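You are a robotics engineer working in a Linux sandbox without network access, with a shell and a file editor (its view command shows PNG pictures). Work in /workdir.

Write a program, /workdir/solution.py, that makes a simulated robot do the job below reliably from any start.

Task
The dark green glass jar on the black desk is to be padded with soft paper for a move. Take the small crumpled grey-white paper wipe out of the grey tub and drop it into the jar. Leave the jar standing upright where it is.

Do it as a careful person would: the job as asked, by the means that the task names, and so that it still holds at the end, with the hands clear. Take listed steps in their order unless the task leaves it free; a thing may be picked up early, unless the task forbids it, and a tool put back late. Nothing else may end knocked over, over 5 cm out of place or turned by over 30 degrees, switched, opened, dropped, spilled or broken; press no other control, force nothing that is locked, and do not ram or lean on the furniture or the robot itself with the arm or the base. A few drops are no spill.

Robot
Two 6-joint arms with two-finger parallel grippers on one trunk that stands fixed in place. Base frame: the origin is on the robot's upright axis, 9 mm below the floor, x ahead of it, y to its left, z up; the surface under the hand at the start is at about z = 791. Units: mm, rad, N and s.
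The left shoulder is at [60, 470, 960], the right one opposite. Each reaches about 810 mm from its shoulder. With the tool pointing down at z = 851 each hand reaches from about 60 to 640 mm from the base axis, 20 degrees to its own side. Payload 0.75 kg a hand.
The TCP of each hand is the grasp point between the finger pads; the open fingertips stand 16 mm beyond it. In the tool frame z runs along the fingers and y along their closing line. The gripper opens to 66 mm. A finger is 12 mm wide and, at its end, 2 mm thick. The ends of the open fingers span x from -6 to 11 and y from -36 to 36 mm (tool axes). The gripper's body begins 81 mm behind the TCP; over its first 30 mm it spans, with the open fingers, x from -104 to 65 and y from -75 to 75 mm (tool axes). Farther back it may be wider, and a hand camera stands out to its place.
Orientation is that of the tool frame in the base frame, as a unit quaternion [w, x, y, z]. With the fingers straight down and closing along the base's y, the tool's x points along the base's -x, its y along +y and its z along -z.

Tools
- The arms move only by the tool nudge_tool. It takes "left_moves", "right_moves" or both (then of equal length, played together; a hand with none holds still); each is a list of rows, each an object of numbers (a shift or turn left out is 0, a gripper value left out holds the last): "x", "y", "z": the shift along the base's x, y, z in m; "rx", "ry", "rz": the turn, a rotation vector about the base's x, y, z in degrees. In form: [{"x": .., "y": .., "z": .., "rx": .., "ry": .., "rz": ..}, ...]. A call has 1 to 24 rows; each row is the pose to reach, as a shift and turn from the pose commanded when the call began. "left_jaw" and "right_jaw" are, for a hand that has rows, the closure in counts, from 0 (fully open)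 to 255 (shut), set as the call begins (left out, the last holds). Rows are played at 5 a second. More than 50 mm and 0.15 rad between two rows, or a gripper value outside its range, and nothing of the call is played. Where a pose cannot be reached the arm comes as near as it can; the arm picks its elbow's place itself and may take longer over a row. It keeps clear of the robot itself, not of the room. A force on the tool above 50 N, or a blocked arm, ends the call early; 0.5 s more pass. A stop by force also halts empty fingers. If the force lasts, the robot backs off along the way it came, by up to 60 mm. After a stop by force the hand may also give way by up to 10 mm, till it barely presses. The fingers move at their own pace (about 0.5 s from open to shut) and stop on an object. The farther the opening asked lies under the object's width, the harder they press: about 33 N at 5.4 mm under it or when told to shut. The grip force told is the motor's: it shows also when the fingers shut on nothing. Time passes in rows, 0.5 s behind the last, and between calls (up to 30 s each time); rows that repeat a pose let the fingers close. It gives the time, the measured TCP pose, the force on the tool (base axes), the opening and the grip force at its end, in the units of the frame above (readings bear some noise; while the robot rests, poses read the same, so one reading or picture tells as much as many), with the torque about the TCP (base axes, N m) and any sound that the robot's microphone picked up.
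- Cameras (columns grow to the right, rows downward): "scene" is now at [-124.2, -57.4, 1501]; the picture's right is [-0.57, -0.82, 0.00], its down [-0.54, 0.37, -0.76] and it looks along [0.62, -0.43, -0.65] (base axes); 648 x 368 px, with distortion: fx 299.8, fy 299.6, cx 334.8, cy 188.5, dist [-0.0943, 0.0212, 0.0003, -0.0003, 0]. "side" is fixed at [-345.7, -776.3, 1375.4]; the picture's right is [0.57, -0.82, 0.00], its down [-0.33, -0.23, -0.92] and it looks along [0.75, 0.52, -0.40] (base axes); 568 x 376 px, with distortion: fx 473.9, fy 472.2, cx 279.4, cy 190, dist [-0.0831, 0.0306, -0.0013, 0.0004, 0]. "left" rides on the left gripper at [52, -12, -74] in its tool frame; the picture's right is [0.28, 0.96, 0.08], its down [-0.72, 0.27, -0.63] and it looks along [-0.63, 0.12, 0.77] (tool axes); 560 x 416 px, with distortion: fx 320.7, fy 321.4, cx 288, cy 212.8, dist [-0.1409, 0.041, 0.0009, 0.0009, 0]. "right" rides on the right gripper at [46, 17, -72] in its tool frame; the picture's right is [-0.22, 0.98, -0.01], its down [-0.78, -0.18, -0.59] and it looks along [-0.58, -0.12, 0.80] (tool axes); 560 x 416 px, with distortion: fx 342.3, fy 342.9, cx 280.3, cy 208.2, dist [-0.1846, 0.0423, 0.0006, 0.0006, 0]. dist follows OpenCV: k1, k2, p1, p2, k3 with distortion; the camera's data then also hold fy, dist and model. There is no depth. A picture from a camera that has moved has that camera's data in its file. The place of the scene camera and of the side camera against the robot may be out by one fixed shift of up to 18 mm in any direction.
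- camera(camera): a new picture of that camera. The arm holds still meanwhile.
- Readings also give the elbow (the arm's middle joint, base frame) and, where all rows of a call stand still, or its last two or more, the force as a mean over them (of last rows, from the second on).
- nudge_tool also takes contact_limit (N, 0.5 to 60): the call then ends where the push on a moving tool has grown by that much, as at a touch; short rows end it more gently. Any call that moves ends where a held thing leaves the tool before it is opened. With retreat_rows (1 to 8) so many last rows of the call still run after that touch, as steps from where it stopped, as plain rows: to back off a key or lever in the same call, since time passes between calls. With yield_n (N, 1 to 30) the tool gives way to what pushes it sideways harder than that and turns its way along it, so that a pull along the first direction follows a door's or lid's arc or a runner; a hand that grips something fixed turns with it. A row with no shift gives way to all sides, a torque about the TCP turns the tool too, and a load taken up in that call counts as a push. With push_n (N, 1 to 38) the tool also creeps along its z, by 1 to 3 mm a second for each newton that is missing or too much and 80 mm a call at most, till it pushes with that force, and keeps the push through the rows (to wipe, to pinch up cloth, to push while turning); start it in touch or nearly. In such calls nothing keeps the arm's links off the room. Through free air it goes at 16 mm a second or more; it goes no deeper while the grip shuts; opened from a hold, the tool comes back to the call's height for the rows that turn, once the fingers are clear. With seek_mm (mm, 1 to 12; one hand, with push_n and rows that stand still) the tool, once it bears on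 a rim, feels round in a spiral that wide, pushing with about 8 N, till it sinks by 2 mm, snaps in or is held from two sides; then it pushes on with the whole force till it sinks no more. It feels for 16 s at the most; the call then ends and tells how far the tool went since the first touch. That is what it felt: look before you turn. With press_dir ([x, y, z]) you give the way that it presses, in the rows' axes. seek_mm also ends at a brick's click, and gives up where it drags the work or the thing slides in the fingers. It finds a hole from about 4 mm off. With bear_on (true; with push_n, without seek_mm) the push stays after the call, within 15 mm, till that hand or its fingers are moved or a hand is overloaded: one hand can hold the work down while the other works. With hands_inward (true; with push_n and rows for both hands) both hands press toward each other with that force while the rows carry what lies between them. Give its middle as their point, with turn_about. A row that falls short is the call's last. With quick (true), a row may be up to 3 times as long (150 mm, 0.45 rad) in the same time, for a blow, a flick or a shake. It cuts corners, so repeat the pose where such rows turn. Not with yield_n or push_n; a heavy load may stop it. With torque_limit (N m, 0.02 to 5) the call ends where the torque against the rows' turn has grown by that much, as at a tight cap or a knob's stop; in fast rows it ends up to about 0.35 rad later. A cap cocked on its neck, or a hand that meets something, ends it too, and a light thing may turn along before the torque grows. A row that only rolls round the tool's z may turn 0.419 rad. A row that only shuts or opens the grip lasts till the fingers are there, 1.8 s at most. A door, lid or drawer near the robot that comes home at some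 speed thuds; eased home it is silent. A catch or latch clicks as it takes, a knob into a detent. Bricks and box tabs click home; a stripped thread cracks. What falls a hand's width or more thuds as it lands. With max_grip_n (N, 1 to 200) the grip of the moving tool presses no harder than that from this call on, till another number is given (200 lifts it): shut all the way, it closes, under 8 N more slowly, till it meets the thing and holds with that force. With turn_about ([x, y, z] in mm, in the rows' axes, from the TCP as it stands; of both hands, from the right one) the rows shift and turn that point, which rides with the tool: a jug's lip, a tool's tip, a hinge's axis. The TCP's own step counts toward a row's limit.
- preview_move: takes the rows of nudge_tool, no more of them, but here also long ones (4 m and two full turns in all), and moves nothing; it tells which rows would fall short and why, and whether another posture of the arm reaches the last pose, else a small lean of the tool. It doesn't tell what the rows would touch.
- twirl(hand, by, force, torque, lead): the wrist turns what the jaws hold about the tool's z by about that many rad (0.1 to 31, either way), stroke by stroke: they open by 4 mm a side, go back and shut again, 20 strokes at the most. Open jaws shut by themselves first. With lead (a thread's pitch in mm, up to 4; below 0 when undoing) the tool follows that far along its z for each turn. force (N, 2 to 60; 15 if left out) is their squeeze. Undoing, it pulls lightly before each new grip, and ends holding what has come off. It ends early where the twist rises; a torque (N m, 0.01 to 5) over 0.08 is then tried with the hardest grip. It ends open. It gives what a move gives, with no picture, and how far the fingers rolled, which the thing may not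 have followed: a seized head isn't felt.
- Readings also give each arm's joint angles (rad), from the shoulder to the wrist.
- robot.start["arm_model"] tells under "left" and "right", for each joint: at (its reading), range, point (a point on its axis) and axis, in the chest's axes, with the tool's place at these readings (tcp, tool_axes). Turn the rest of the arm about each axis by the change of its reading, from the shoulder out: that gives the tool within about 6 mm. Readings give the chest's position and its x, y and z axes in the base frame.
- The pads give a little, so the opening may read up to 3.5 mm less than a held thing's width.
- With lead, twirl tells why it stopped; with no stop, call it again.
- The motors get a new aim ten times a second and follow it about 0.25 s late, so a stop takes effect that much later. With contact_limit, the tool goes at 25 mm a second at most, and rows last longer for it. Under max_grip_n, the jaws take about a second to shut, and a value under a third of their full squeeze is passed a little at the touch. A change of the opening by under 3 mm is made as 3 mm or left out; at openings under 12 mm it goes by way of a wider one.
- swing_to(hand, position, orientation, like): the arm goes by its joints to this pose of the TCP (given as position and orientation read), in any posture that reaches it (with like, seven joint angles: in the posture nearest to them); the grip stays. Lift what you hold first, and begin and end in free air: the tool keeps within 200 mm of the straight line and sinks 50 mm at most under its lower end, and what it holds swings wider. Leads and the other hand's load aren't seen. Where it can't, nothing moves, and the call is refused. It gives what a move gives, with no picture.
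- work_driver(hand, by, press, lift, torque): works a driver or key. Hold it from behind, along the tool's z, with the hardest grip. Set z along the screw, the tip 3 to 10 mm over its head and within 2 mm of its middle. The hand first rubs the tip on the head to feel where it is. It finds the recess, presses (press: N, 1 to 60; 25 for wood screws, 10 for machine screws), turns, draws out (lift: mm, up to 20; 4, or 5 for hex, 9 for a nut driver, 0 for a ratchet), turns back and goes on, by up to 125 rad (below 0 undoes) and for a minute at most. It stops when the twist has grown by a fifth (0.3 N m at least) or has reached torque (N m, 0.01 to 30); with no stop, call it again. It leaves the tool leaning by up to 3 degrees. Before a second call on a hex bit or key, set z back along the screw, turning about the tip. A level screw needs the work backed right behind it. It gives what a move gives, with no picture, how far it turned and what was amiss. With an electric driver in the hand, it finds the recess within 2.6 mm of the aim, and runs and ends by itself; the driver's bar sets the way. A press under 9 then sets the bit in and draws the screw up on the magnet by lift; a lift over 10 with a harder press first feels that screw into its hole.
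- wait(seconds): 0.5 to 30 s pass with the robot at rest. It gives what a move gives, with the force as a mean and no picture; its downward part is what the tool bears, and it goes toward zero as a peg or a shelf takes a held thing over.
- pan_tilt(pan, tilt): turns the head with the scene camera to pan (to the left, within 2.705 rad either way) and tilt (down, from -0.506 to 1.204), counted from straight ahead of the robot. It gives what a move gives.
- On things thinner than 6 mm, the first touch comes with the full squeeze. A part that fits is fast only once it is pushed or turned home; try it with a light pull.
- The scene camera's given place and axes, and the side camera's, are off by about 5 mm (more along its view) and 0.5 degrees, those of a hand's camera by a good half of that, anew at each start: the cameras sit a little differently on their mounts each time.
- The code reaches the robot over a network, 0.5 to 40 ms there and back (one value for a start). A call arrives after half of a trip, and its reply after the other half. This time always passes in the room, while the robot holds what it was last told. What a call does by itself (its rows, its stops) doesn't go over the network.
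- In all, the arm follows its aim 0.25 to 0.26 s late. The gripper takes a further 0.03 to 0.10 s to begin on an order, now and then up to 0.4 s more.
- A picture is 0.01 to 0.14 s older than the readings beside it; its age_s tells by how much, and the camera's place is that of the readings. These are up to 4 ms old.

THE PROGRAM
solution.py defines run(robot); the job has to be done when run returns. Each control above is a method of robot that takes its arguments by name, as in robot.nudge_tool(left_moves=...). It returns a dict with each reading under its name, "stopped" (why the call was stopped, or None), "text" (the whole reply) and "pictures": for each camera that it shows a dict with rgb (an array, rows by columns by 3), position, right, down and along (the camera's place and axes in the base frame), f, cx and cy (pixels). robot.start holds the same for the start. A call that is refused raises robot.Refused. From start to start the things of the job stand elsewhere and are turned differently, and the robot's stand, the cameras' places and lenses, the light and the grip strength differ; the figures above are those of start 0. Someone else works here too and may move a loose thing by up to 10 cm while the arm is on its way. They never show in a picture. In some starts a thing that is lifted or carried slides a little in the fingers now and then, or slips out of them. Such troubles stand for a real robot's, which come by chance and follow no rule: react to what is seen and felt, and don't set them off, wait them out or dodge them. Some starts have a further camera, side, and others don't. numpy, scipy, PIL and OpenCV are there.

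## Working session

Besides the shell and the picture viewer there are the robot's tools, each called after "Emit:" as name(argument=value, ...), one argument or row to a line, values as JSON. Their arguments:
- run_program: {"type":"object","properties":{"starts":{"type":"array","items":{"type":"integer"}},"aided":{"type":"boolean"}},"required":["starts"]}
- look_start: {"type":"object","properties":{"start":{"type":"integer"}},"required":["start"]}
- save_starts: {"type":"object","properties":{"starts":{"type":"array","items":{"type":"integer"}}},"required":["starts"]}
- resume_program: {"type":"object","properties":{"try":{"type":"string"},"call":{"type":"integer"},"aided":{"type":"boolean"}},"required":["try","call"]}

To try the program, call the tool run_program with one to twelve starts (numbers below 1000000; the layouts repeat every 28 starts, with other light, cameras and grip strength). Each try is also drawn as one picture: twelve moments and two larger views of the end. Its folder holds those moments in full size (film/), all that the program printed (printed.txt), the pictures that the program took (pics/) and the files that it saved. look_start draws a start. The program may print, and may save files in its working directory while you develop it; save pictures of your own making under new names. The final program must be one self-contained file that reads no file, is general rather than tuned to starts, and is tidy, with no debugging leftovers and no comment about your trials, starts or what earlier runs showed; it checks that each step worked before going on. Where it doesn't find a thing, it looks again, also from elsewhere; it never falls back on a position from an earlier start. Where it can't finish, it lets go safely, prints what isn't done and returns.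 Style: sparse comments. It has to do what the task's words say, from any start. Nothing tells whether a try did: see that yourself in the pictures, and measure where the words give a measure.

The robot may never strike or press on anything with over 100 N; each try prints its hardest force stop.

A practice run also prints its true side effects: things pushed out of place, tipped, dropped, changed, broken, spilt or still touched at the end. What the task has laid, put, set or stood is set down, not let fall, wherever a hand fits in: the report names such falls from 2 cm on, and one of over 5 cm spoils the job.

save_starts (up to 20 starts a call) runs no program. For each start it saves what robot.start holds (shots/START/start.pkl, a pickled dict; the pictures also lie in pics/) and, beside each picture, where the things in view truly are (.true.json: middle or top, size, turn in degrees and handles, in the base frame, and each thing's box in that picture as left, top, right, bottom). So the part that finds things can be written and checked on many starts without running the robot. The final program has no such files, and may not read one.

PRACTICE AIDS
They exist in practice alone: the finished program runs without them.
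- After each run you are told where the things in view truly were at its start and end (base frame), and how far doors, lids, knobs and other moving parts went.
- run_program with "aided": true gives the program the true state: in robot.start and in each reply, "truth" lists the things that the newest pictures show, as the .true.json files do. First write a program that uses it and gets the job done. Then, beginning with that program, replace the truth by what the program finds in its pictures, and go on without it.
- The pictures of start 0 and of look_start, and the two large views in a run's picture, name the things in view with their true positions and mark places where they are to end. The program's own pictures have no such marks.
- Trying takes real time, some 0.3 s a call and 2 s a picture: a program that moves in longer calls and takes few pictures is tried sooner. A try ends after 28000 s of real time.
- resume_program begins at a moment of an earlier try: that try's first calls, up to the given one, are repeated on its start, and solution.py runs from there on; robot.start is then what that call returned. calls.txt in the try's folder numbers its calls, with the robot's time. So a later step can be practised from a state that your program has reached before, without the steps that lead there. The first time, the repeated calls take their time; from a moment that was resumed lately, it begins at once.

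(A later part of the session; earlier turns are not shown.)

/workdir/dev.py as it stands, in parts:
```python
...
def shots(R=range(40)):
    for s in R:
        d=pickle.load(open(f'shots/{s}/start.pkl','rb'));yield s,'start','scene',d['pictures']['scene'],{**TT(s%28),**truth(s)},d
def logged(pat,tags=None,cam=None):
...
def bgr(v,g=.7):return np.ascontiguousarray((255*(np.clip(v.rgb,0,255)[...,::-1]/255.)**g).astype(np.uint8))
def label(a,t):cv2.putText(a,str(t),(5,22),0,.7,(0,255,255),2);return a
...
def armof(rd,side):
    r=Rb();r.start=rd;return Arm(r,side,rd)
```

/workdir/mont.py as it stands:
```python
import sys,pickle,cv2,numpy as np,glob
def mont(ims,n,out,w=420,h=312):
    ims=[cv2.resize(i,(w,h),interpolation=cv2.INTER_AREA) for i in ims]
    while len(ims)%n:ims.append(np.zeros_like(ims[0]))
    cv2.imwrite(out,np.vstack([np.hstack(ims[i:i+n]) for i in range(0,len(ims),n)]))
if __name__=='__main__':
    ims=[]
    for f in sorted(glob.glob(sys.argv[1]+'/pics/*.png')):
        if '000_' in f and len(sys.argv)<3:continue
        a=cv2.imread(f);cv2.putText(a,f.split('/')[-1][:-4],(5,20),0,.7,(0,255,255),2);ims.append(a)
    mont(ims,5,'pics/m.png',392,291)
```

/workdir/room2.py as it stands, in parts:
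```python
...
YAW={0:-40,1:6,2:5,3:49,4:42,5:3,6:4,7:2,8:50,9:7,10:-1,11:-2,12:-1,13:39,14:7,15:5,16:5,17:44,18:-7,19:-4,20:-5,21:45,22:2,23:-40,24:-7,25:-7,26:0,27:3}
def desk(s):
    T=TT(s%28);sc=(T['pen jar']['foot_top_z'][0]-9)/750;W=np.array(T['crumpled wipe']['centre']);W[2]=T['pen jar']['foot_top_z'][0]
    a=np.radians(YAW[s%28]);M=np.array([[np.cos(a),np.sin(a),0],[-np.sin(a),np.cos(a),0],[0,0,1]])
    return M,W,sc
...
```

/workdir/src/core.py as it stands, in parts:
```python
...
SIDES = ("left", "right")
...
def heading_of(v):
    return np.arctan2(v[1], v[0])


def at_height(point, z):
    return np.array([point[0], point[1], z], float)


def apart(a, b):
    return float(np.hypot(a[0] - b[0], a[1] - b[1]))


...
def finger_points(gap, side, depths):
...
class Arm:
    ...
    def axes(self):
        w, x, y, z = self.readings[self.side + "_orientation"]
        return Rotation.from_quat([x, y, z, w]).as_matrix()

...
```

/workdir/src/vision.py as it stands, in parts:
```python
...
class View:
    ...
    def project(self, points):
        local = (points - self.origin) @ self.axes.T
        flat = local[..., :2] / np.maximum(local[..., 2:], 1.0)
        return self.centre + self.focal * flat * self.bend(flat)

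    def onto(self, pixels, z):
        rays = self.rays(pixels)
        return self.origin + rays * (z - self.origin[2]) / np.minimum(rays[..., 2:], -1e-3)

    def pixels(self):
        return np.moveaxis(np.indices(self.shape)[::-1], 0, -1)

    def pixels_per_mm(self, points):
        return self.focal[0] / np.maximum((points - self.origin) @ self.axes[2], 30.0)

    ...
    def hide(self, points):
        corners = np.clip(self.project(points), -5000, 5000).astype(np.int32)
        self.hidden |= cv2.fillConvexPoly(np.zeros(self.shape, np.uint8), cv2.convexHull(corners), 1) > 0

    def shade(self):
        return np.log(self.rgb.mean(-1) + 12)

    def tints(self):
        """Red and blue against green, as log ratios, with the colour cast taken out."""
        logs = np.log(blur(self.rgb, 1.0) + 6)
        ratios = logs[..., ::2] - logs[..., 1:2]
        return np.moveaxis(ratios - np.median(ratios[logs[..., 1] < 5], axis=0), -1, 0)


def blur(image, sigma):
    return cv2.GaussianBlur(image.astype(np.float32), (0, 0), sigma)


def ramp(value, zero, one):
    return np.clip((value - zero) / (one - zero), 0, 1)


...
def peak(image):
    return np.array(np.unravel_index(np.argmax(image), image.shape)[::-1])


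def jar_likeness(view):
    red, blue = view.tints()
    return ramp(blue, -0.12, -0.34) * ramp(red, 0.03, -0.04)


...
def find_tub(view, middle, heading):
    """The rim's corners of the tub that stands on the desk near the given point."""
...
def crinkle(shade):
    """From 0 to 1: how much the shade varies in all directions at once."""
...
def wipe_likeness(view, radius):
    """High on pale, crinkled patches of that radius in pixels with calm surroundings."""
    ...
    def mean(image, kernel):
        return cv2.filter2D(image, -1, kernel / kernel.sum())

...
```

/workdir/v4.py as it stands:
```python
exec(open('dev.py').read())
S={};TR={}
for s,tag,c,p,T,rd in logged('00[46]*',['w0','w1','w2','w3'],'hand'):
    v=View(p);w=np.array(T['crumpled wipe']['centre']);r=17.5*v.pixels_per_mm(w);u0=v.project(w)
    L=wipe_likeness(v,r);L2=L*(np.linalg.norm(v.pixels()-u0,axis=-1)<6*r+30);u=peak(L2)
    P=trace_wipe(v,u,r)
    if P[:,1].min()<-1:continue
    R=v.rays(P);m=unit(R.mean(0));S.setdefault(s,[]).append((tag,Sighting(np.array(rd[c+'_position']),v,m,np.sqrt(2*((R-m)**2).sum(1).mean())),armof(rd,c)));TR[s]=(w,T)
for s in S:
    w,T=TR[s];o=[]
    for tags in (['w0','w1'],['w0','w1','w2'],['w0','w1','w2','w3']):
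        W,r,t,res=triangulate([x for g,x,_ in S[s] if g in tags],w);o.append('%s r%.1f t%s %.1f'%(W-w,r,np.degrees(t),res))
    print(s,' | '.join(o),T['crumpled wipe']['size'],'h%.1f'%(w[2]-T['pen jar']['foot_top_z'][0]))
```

```bash
cd /workdir && sed -i "s/,T\['crumpled wipe'\]\['size'\]//" v4.py && python v4.py
```

```text
10 [-3.3 15.9  8.1] r18.3 t[-0.7  3.1 -0.3] 1.1 | [10.6 12.8 -6. ] r19.4 t[-1.5  5.5 -0.8] 1.9 | [ 9.8 15.3 -2.4] r18.7 t[-1.7  5.6  1.2] 1.9 h16.0
15 [-14.9   5.8  16.2] r19.6 t[0.4 0.9 0.1] 0.6 | [-14.9   5.8  16.2] r19.6 t[0.4 0.9 0.1] 0.6 | [-3.2 -1.8 -1.2] r21.2 t[0.3 1.1 0.1] 1.4 h15.0
17 [-5.3  2.1  4.4] r18.4 t[-0.1  0.6 -0. ] 0.2 | [-4.8  1.2  3.5] r18.5 t[-0.1  0.3  0.1] 0.2 | [-3.8  1.1  1.8] r18.6 t[ 0.   0.4 -0. ] 0.2 h13.0
18 [-3.   2.8 -3.5] r19.4 t[ 0.9 -2.3  0.7] 0.8 | [ -2.5 -11.4 -12.9] r20.2 t[ 0.5 -4.2  0.1] 1.5 | [-9.3 -1.2 -4.2] r18.8 t[ 1.8 -4.2 -1.3] 1.9 h16.0
2 [-3.8  5.5  8.6] r20.0 t[0.3 1.3 0.1] 0.8 | [ 1.6 -0.2 -1. ] r20.8 t[ 0.2  1.6 -0. ] 1.1 | [ 4.5 -4.3 -4.9] r21.3 t[-0.1  1.5 -0.5] 1.4 h15.0
20 [-18.7   6.1  20.9] r18.1 t[-0.3  0.8  0. ] 0.3 | [-3.5  2.3  2.6] r19.6 t[-0.8  1.1  0.1] 1.0 | [-2.6  1.  -0. ] r19.8 t[-0.8  0.8 -0.6] 1.0 h15.0
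23 [ 3.2 26.1 19.5] r19.5 t[-0.8 -2.   0.2] 0.7 | [ 3.  13.1  4.1] r20.9 t[-1.3 -2.1  0.5] 1.2 | [ 2.7 11.  -0.9] r21.4 t[-0.9 -2.2  0.5] 1.4 h15.0
25 [ -1.  -13.1  -1.5] r19.3 t[1.3 2.4 0.2] 0.9 | [ -0.6 -10.    2. ] r19.0 t[1.2 3.  0. ] 1.0 | [-2.3 -8.4  4.5] r18.6 t[ 1.3  2.8 -0.2] 1.0 h13.0
26 [-9.  14.8  7.8] r19.2 t[ 0.9 -3.3  0.5] 1.2 | [-5.2  3.8 -9.4] r20.6 t[ 1.4 -3.8  0.3] 1.3 | [ -5.   -0.2 -11.3] r20.8 t[ 1.3 -4.1 -1.1] 1.4 h15.0
4 [-12.6   6.9   6.8] r19.7 t[ 0.  -0.8  0.1] 0.7 | [-1.4  1.  -4.8] r20.8 t[-0.6 -1.7  0.2] 1.2 | [ 4.6 -2.3 -9.6] r21.4 t[-1.  -2.  -1.1] 1.4 h15.0
5 [-6.8 -2.9  1.8] r18.5 t[2.1 1.3 0.3] 0.7 | [-2.6 -6.1  0.8] r18.6 t[ 1.2  1.8 -0. ] 0.6 | [-1.1 -8.  -0.4] r18.6 t[0.8 1.8 0.1] 0.7 h15.0
7 [0.  6.5 6.8] r18.9 t[-0.8  0.1 -0.1] 0.3 | [1.2 3.8 3.1] r19.2 t[-0.8 -0.1  0.1] 0.3 | [2.7 2.6 0.5] r19.4 t[-0.7 -0.   0.2] 0.4 h16.0
61 [ 0.1 -7.2 -6.8] r19.5 t[1.4 1.9 1.8] 0.7 | [ 0.1 -7.2 -6.8] r19.5 t[1.4 1.9 1.8] 0.7 | [ 0.8 -8.5 -2.1] r19.2 t[0.4 1.8 1.8] 0.8 h15.0
73 [  6.5   0.9 -11.6] r19.7 t[-0.5  1.1 -0.1] 0.6 | [ 4.6  0.9 -7.6] r19.6 t[-0.6  1.  -0.4] 0.7 | [ 3.1  0.8 -5.8] r19.5 t[-0.4  1.  -0.6] 0.8 h13.0
79 [ 4.   7.  -3.1] r21.5 t[-1.  -1.4 -0.1] 1.5 | [ 0.5  5.3 -4.5] r21.6 t[-1.3 -2.4  0. ] 1.6 | [ 0.6  4.8 -6.9] r21.9 t[-1.  -2.4  0.1] 1.7 h15.0
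81 [ -0.6 -18.7  -5.5] r19.8 t[1.2 2.6 0.4] 0.9 | [ -1.1 -15.7  -1.7] r19.7 t[ 1.2  3.  -0.1] 1.0 | [ -3.1 -14.5   0.7] r19.4 t[ 1.3  2.8 -0.7] 1.0 h13.0
82 [  2.9  -0.8 -11.6] r21.2 t[ 1.1 -2.5 -4.6] 1.6 | [-4.  -4.4 -9.3] r21.0 t[ 1.3 -4.8 -3.8] 1.7 | [ -1.6  -7.  -12.5] r21.2 t[ 0.9 -4.7 -3.3] 1.6 h15.0
```

```bash
cd /workdir && cat > v5.py <<'EOF'
exec(open('dev.py').read())
ims=[]
for s,tag,c,p,T,rd in logged('006*',['j0','j1','j2','j3','d0'],'hand'):
    v=View(p);a=armof(rd,c)
    for side in(-1,1):v.hide(a.position+finger_points(a.gap,side,[16,-10,-35,-50])@a.axes.T)
    L=jar_likeness(v);im=bgr(v);im[...,2]=np.maximum(im[...,2],255*L)
    cv2.drawContours(im,cv2.findContours(v.hidden.astype(np.uint8),0,1)[0],-1,(255,255,0))
    ims.append(label(im,f'{s} {tag}'))
mont(ims,6,'pics/m.png',326,242)
A=[]
for s,tag,c,p,T,rd in shots():
    j=T['pen jar'];sc=(j['foot_top_z'][0]-9)/750;A.append([j['size'][0]/sc,np.diff(j['foot_top_z'])[0]/sc,j['size'][0],np.diff(j['foot_top_z'])[0]/j['size'][0]*100])
A=np.array(A);print(A.mean(0),A.std(0),A.min(0),A.max(0))
EOF
python v5.py
```

```text
[ 70.  123.5  68.2 176.4] [0.6 1.2 3.9 0.9] [ 69.1 121.5  63.  175. ] [ 71.1 125.5  73.  178.6]
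```

View /workdir/pics/m.png

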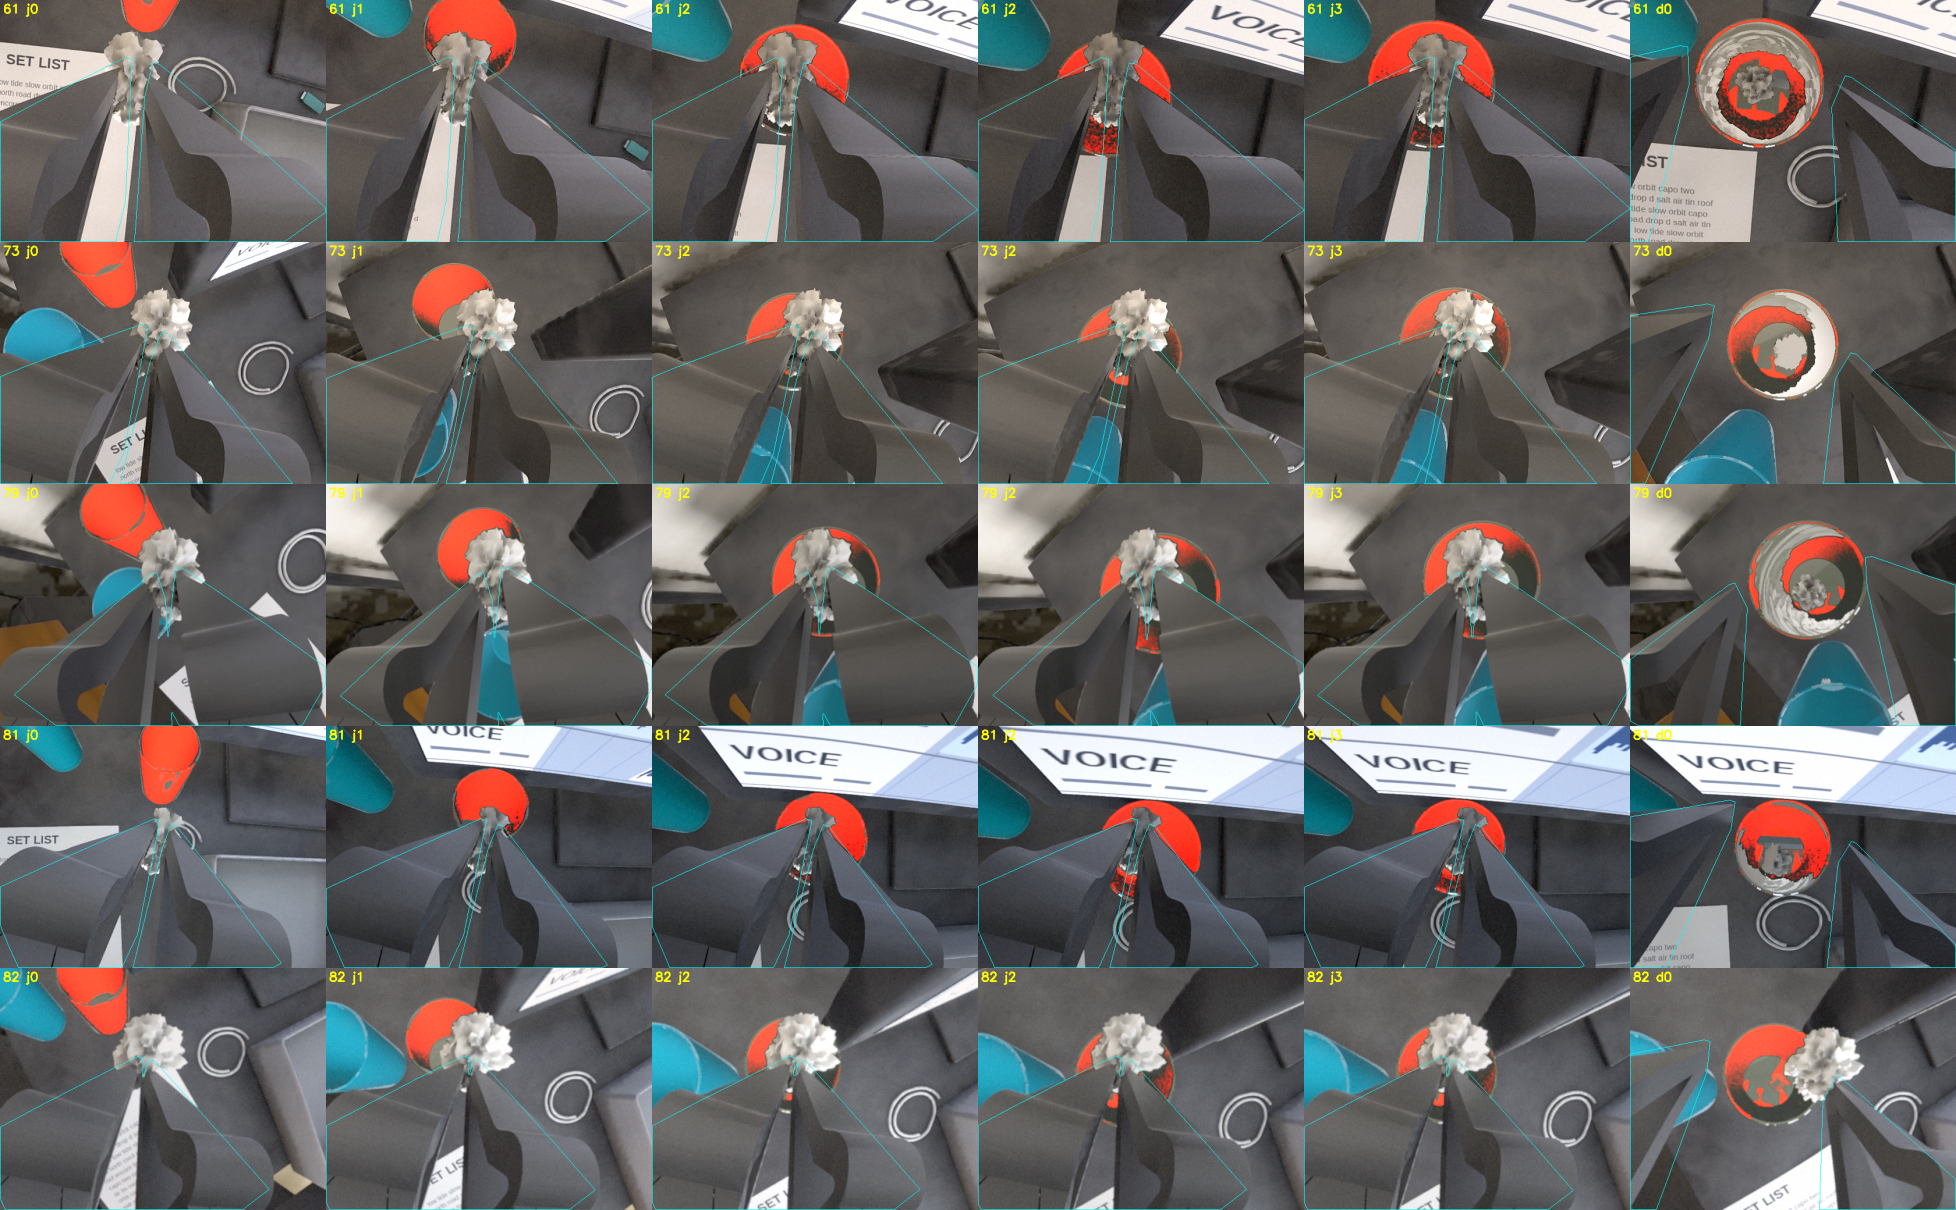

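```bash
cd /workdir && cat > v5.py <<'EOF'
exec(open('dev.py').read())
ims=[]
for s,tag,c,p,T,rd in logged('006*',['j1','j3'],'hand'):
    v=View(p);red,blue=v.tints();g=-(0.6*red+0.4*blue)
    im=bgr(v)[:260,90:410];ims.append(label(np.ascontiguousarray(im),f'{s} {tag}'))
    ims.append(cv2.applyColorMap((255*ramp(g,-.1,.3)).astype(np.uint8),cv2.COLORMAP_TURBO)[:260,90:410])
mont(ims,4,'pics/m.png',320,260)
EOF
python v5.py
```

```text
(no output)
```

View /workdir/pics/m.png

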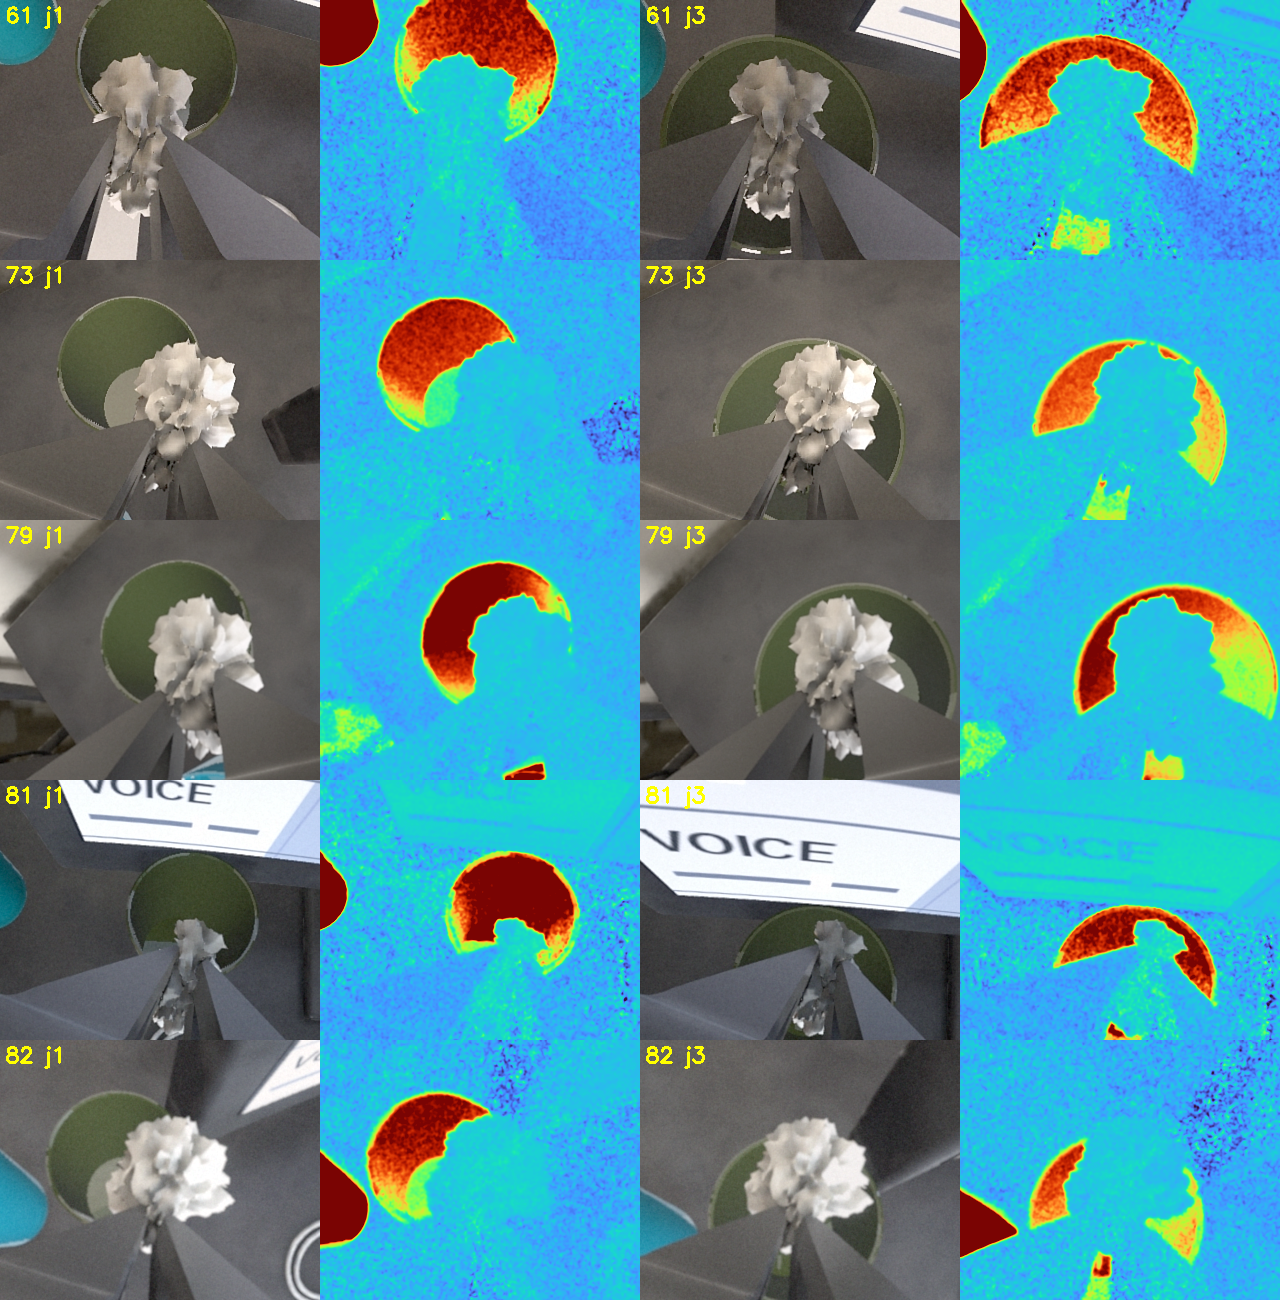

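```bash
cd /workdir && cat > v5.py <<'EOF'
exec(open('dev.py').read())
ims=[]
for s,tag,c,p,T,rd in logged('006*',['d0','d1'],'hand'):
    v=View(p);red,blue=v.tints();g=-(0.6*red+0.4*blue)
    im=bgr(v,1)[:260,90:410];ims.append(label(np.ascontiguousarray(im),f'{s} {tag}'))
    ims.append(cv2.applyColorMap((255*ramp(g,-.1,.3)).astype(np.uint8),cv2.COLORMAP_TURBO)[:260,90:410])
    j=T['pen jar'];r=17.5*v.pixels_per_mm(at_height(j['centre'],j['foot_top_z'][0]+20));sc=8/r
    sh=cv2.resize(blur(v.shade(),.5/sc),None,fx=sc,fy=sc,interpolation=cv2.INTER_CUBIC)
    ims.append(cv2.applyColorMap((255*cv2.resize(crinkle(sh),v.shape[::-1])).astype(np.uint8),cv2.COLORMAP_TURBO)[:260,90:410])
mont(ims,6,'pics/m.png',320,260)
EOF
python v5.py
```

```text
(no output)
```

View /workdir/pics/m.png

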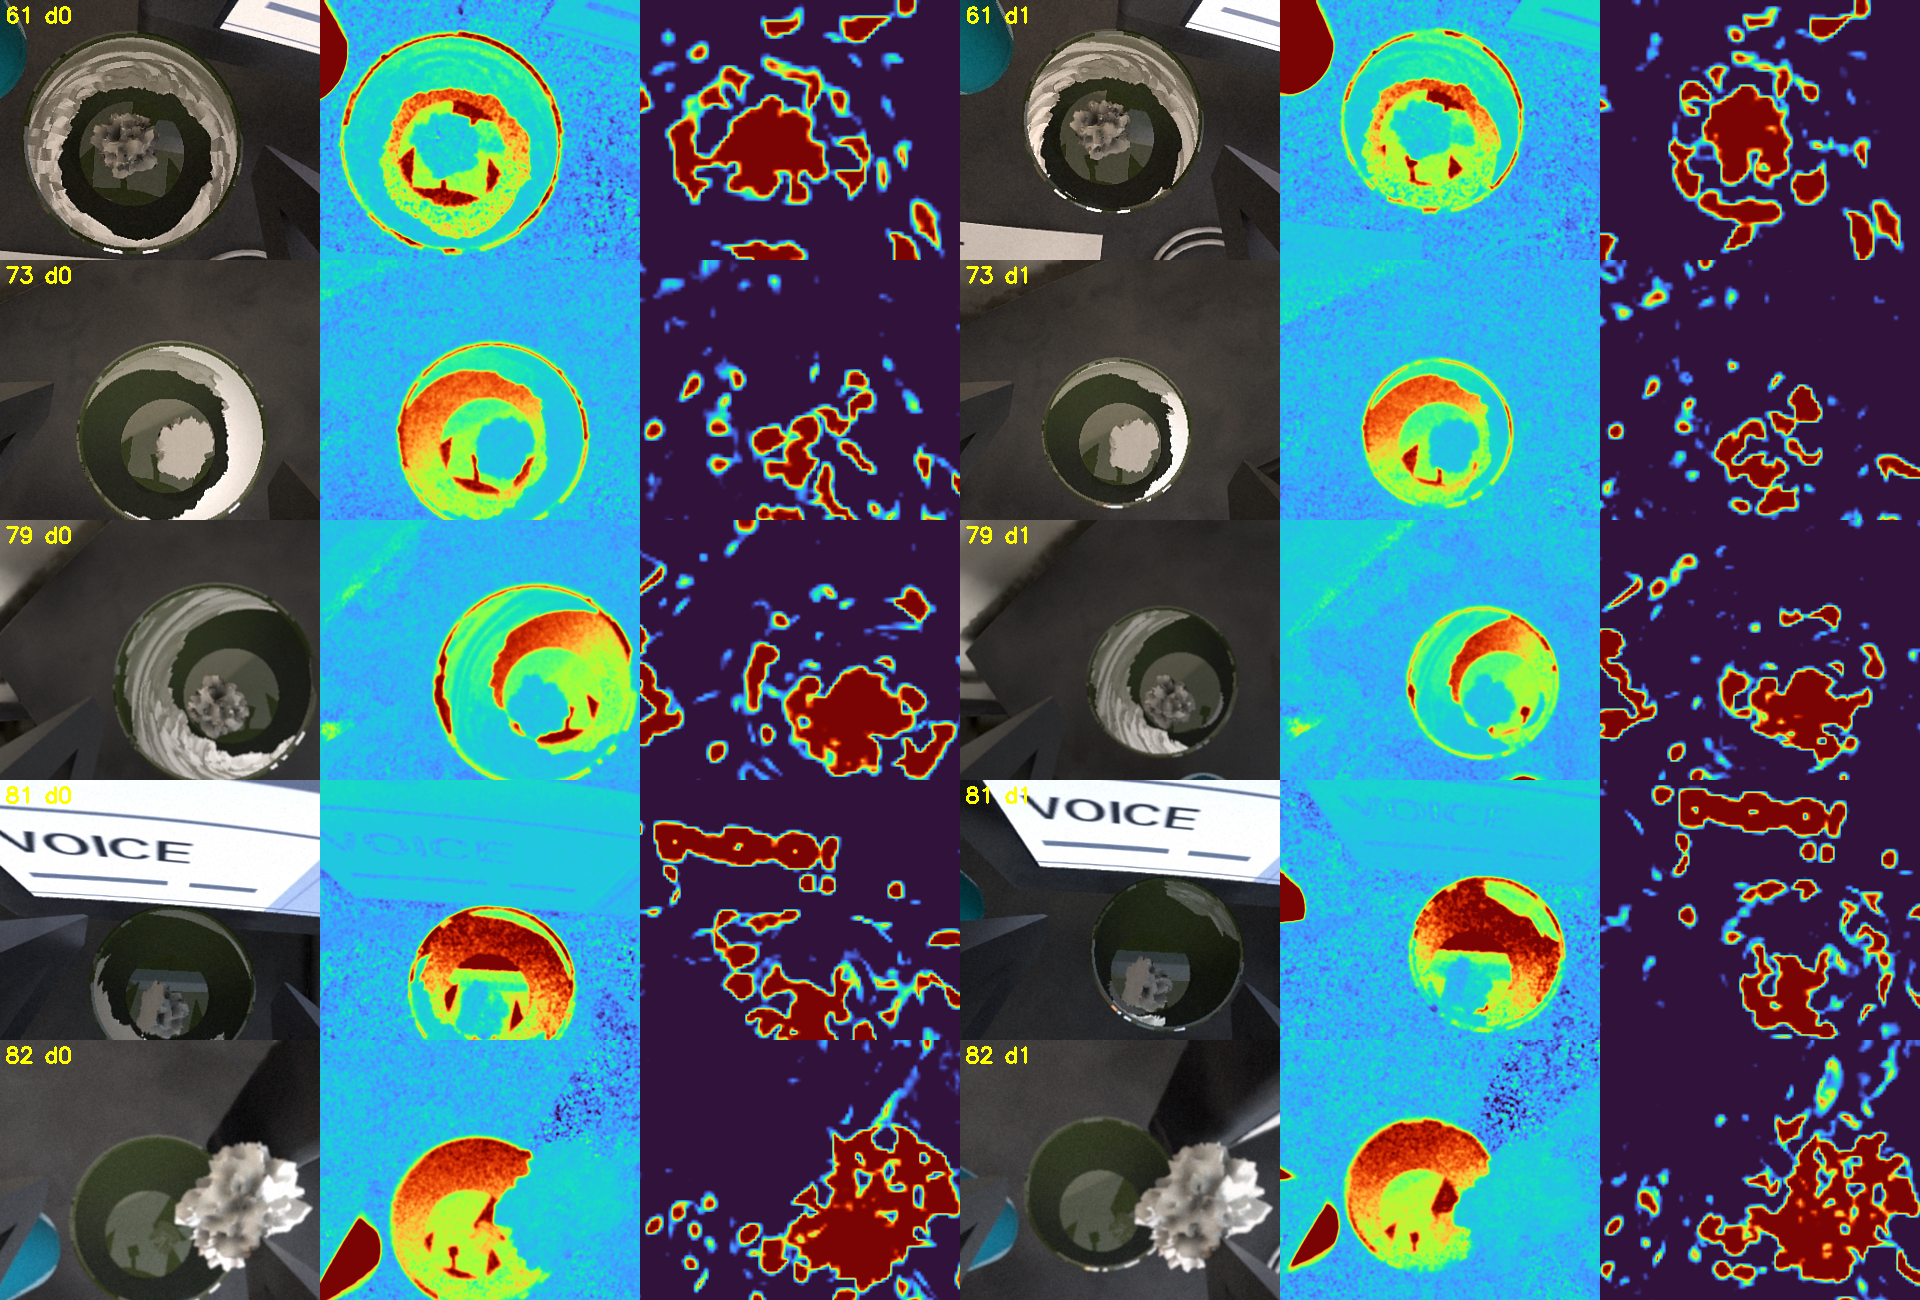

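```bash
cd /workdir && cat > v6.py <<'EOF'
exec(open('dev.py').read())
for s,tag,c,p,T,rd in shots(range(28)):
    j=T['pen jar'];M,W,sc=desk(s);t=T.get('grey parts tub');w=np.array(T['crumpled wipe']['centre']);J=np.array(j['centre'])
    S=W+sc*M.T@[258,-70,0];h=p['position']
    print(s,'sc %.2f'%sc,'tub',t and (np.array(t['size'])/sc).round(),t and ((t['centre']-W)@M.T/sc)[:2].round(),t and round((t.get('turn',0)-YAW[s]+45)%90-45),'W',w,'J',J[:2],'scr %.0f %.0f'%(apart(S,h),np.degrees(heading_of(S-h))),YAW[s],[round(np.degrees(heading_of(np.array(rd[a+'_position'])-h))) for a in SIDES])
EOF
python v6.py; python plancheck.py | cut -c1-170 | sed -n '11p;19p;20p;26p'
```

```text
0 sc 1.04 tub [292. 253.  87.] [-19. -28.] 40 W [ 377. -635.  806.] J [ 700. -565.] scr 1042 -51 -40 [45, -34]
1 sc 1.00 tub [294. 255.  88.] [-19. -28.] -6 W [ 373. -122.  773.] J [547. 150.] scr 772 -10 6 [17, -17]
2 sc 1.00 tub [294. 255.  88.] [-20. -28.] -5 W [ 402. -119.  775.] J [600. 148.] scr 808 -13 5 [12, -21]
3 sc 1.04 tub None None None W [699. 328. 809.] J [626. 671.] scr 1138 22 49 [31, -51]
4 sc 1.04 tub None None None W [705. 221. 807.] J [632. 596.] scr 1109 17 42 [43, -50]
5 sc 0.91 tub [320. 277.  96.] [-20. -30.] -3 W [ 384. -132.  709.] J [579. 109.] scr 767 -16 3 [14, -21]
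6 sc 0.90 tub [304. 264.  91.] [-20. -30.] -4 W [384. -50. 699.] J [577. 232.] scr 740 -7 4 [30, -7]
7 sc 0.90 tub [315. 273.  94.] [-20. -30.] -2 W [378. -33. 701.] J [571. 211.] scr 728 -6 2 [26, -9]
8 sc 1.04 tub None None None W [714. 350. 802.] J [694. 650.] scr 1148 25 50 [47, -51]
9 sc 0.94 tub [333. 288. 100.] [-17. -26.] -7 W [448. -67. 733.] J [625. 211.] scr 823 -6 7 [29, -12]
10 sc 0.91 tub [328. 284.  99.] [-22. -25.] 1 W [ 434. -125.  708.] J [635.  70.] scr 817 -15 -1 [9, -22]
11 sc 0.91 tub [297. 258.  89.] [-20. -29.] 2 W [426. -78. 706.] J [629. 102.] scr 781 -11 -2 [24, -15]
12 sc 1.02 tub [289. 249.  86.] [-18. -28.] 1 W [ 356. -122.  788.] J [557. 161.] scr 755 -17 -1 [14, -17]
13 sc 1.05 tub None None None W [648. 193. 810.] J [623. 597.] scr 1056 13 39 [34, -52]
14 sc 0.92 tub [301. 261.  91.] [-20. -28.] -7 W [387.  16. 709.] J [563. 302.] scr 753 -5 7 [36, -7]
15 sc 1.02 tub [294. 255.  88.] [-19. -29.] -5 W [564.  38. 790.] J [767. 273.] scr 943 -1 5 [30, -7]
16 sc 1.03 tub None None None W [589.  -4. 793.] J [777. 317.] scr 964 -4 5 [28, -54]
17 sc 0.91 tub [287. 249.  86.] [-17. -28.] -44 W [435. 340. 701.] J [450. 759.] scr 871 26 44 [40, -7]
18 sc 0.93 tub [325. 282.  97.] [-16. -26.] 7 W [ 392. -165.  720.] J [631. 110.] scr 783 -18 -7 [20, -20]
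19 sc 0.93 tub [334. 289. 100.] [-16. -26.] 4 W [ 360. -192.  725.] J [567. 155.] scr 773 -21 -4 [12, -19]
20 sc 1.03 tub None None None W [ 454. -549.  794.] J [ 690. -278.] scr 1015 -35 -5 [46, -39]
21 sc 1.04 tub None None None W [636. 276. 802.] J [594. 613.] scr 1051 21 45 [33, -52]
22 sc 0.93 tub [332. 288. 100.] [-16. -24.] -2 W [357. -68. 725.] J [565.  96.] scr 747 -13 2 [12, -23]
23 sc 1.02 tub [291. 252.  87.] [-19. -27.] 40 W [ 108. -947.  791.] J [ 580. -894.] scr 1158 -67 -40 [45, -62]
24 sc 1.02 tub [296. 257.  88.] [-18. -28.] 7 W [413. -85. 787.] J [693. 192.] scr 803 -15 -7 [15, -18]
25 sc 0.93 tub [285. 247.  86.] [-18. -27.] 7 W [ 381. -143.  719.] J [606.   2.] scr 773 -20 -7 [9, -31]
26 sc 1.01 tub [302. 262.  91.] [-20. -30.] 0 W [ 379. -137.  784.] J [640. 170.] scr 777 -15 0 [19, -15]
27 sc 0.91 tub [287. 249.  87.] [-19. -26.] -3 W [426. -64. 706.] J [606. 200.] scr 782 -9 3 [24, -12]
10 drop [-12.  39. 180.] h 20 clr 41 res 0.08 [0.7 2.4] route 20 120 0.05 | pick [-67.  45.  -0.] 66.0 clr 12 True 0.14
18 drop [ 12.  36. 180.] h 20 clr 32 res 0.06 [1.  2.1] route 18 126 0.06 | pick [-55.  50.  -0.] 66.0 clr 6 True 0.25
19 drop [ 20.  36. 180.] h 20 clr 33 res 0.30 [0.9 1.7] route 18 118 0.07 | pick [-122.    5.    0.] 66.0 clr -100 False 0.41
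25 drop [ -8.  48. 180.] h 20 clr 40 res 0.07 [0.7 2.2] route 21 107 0.07 | pick [-55.  35.   0.] 66.0 clr 11 True 0.11
```

```bash
cd /workdir && tail -45 src/vision.py && cat > v3b.py <<'EOF'
exec(open('dev.py').read())
ims=[]
for s,tag,c,p,T,rd in shots([14,19,22,25,7,31,3,17]):
    v=View(p);M,W,sc=desk(s);dz=T['pen jar']['foot_top_z'][0];w=np.array(T['crumpled wipe']['centre']);r=17*v.pixels_per_mm(w)
    L=wipe_likeness(v,r);g=(v.onto(v.pixels(),w[2])-w)@M.T;L*=(abs(g[...,0])<260)&(abs(g[...,1]-100)<400)
    u=peak(L);e=v.onto(u,w[2])-w
    v.origin-=e;C=find_tub(v,at_height(w,dz),np.radians(YAW[s%28]));m=v.project(C.mean(0))
    a=cv2.resize(cv2.getRectSubPix(bgr(v),(200,170),tuple(map(float,m))),None,fx=2.4,fy=2.4,interpolation=cv2.INTER_CUBIC)
    cv2.polylines(a,[((v.project(C)-m+[100,85])*2.4).round().astype(np.int32)],True,(0,0,255));ims.append(label(a,s))
mont(ims,4,'pics/m.png',480,408)
EOF
python v3b.py
```

```text
    busy = crinkle(shade)
    uneven = np.sqrt(np.maximum(mean(shade ** 2, ring) - mean(shade, ring) ** 2, 0))
    score = mean(busy, inner) - mean(busy, ring) - 0.2 * ramp(uneven, 0.1, 0.5)
    red, blue = (blur(tint, radius / 2) for tint in view.tints())
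    return cv2.resize(score, view.shape[::-1]) * ramp(np.hypot(red, blue + 0.03), 0.3, 0.18)


def trace_wipe(view, pixel, radius):
    """The pixels of the crinkled patch round that pixel."""
    scale, half = 24 / radius, 56
    warp = np.c_[scale * np.eye(2), half - scale * np.asarray(pixel, float)]
    shade = cv2.warpAffine(blur(view.shade(), max(0.6, 0.7 / scale)), warp, (2 * half + 1,) * 2,
                           flags=cv2.INTER_CUBIC, borderMode=cv2.BORDER_REPLICATE)
    sharp = blur(np.abs(shade - blur(shade, 1.6)), 0.9)
    reach = np.hypot(*(np.indices(shade.shape) - half))
    calm, busy = np.median(sharp[reach > 34]), np.median(sharp[reach < 18])
    patch = (sharp > calm + 0.45 * (busy - calm)).astype(np.uint8)
    patch = ndimage.binary_fill_holes(cv2.morphologyEx(patch, cv2.MORPH_CLOSE, disc(2.5)) & (reach < 38))
    body = cv2.morphologyEx(patch.astype(np.uint8), cv2.MORPH_OPEN, disc(13))
    return pixel + (np.argwhere(body if body[half, half] else reach < 24)[:, ::-1] - half) / scale


@dataclass
class Sighting:
    """A ball seen from a hand: where the hand and its camera were, its direction and angular radius."""
    hand: np.ndarray
    view: View
    ray: np.ndarray
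    size: float


def triangulate(sightings, guess):
    """Middle and radius of the ball, and the error in the hand's tilt, which is the same in all sightings."""
    def misfit(x):
        terms = [x[4:] / 0.05, [(x[3] - WIPE_RADIUS) / 2.0]]
        for age, seen in enumerate(reversed(sightings)):
            tilt = Rotation.from_rotvec(x[4:] @ seen.view.axes)
            offset = tilt.inv().apply(x[:3] - seen.hand) + seen.hand - seen.view.origin
            distance = np.linalg.norm(offset)
            doubt = 0.4 + 0.3 * min(age, 1) + distance / 250
            terms += [(offset - distance * seen.ray) / doubt, [(distance * seen.size - x[3]) / 0.8]]
        return np.concatenate(terms)

    fit = least_squares(misfit, np.r_[guess, WIPE_RADIUS, 0, 0, 0], x_scale=[1] * 4 + [0.01] * 3)
    return fit.x[:3], fit.x[3], fit.x[4:], np.abs(fit.fun).max()
```

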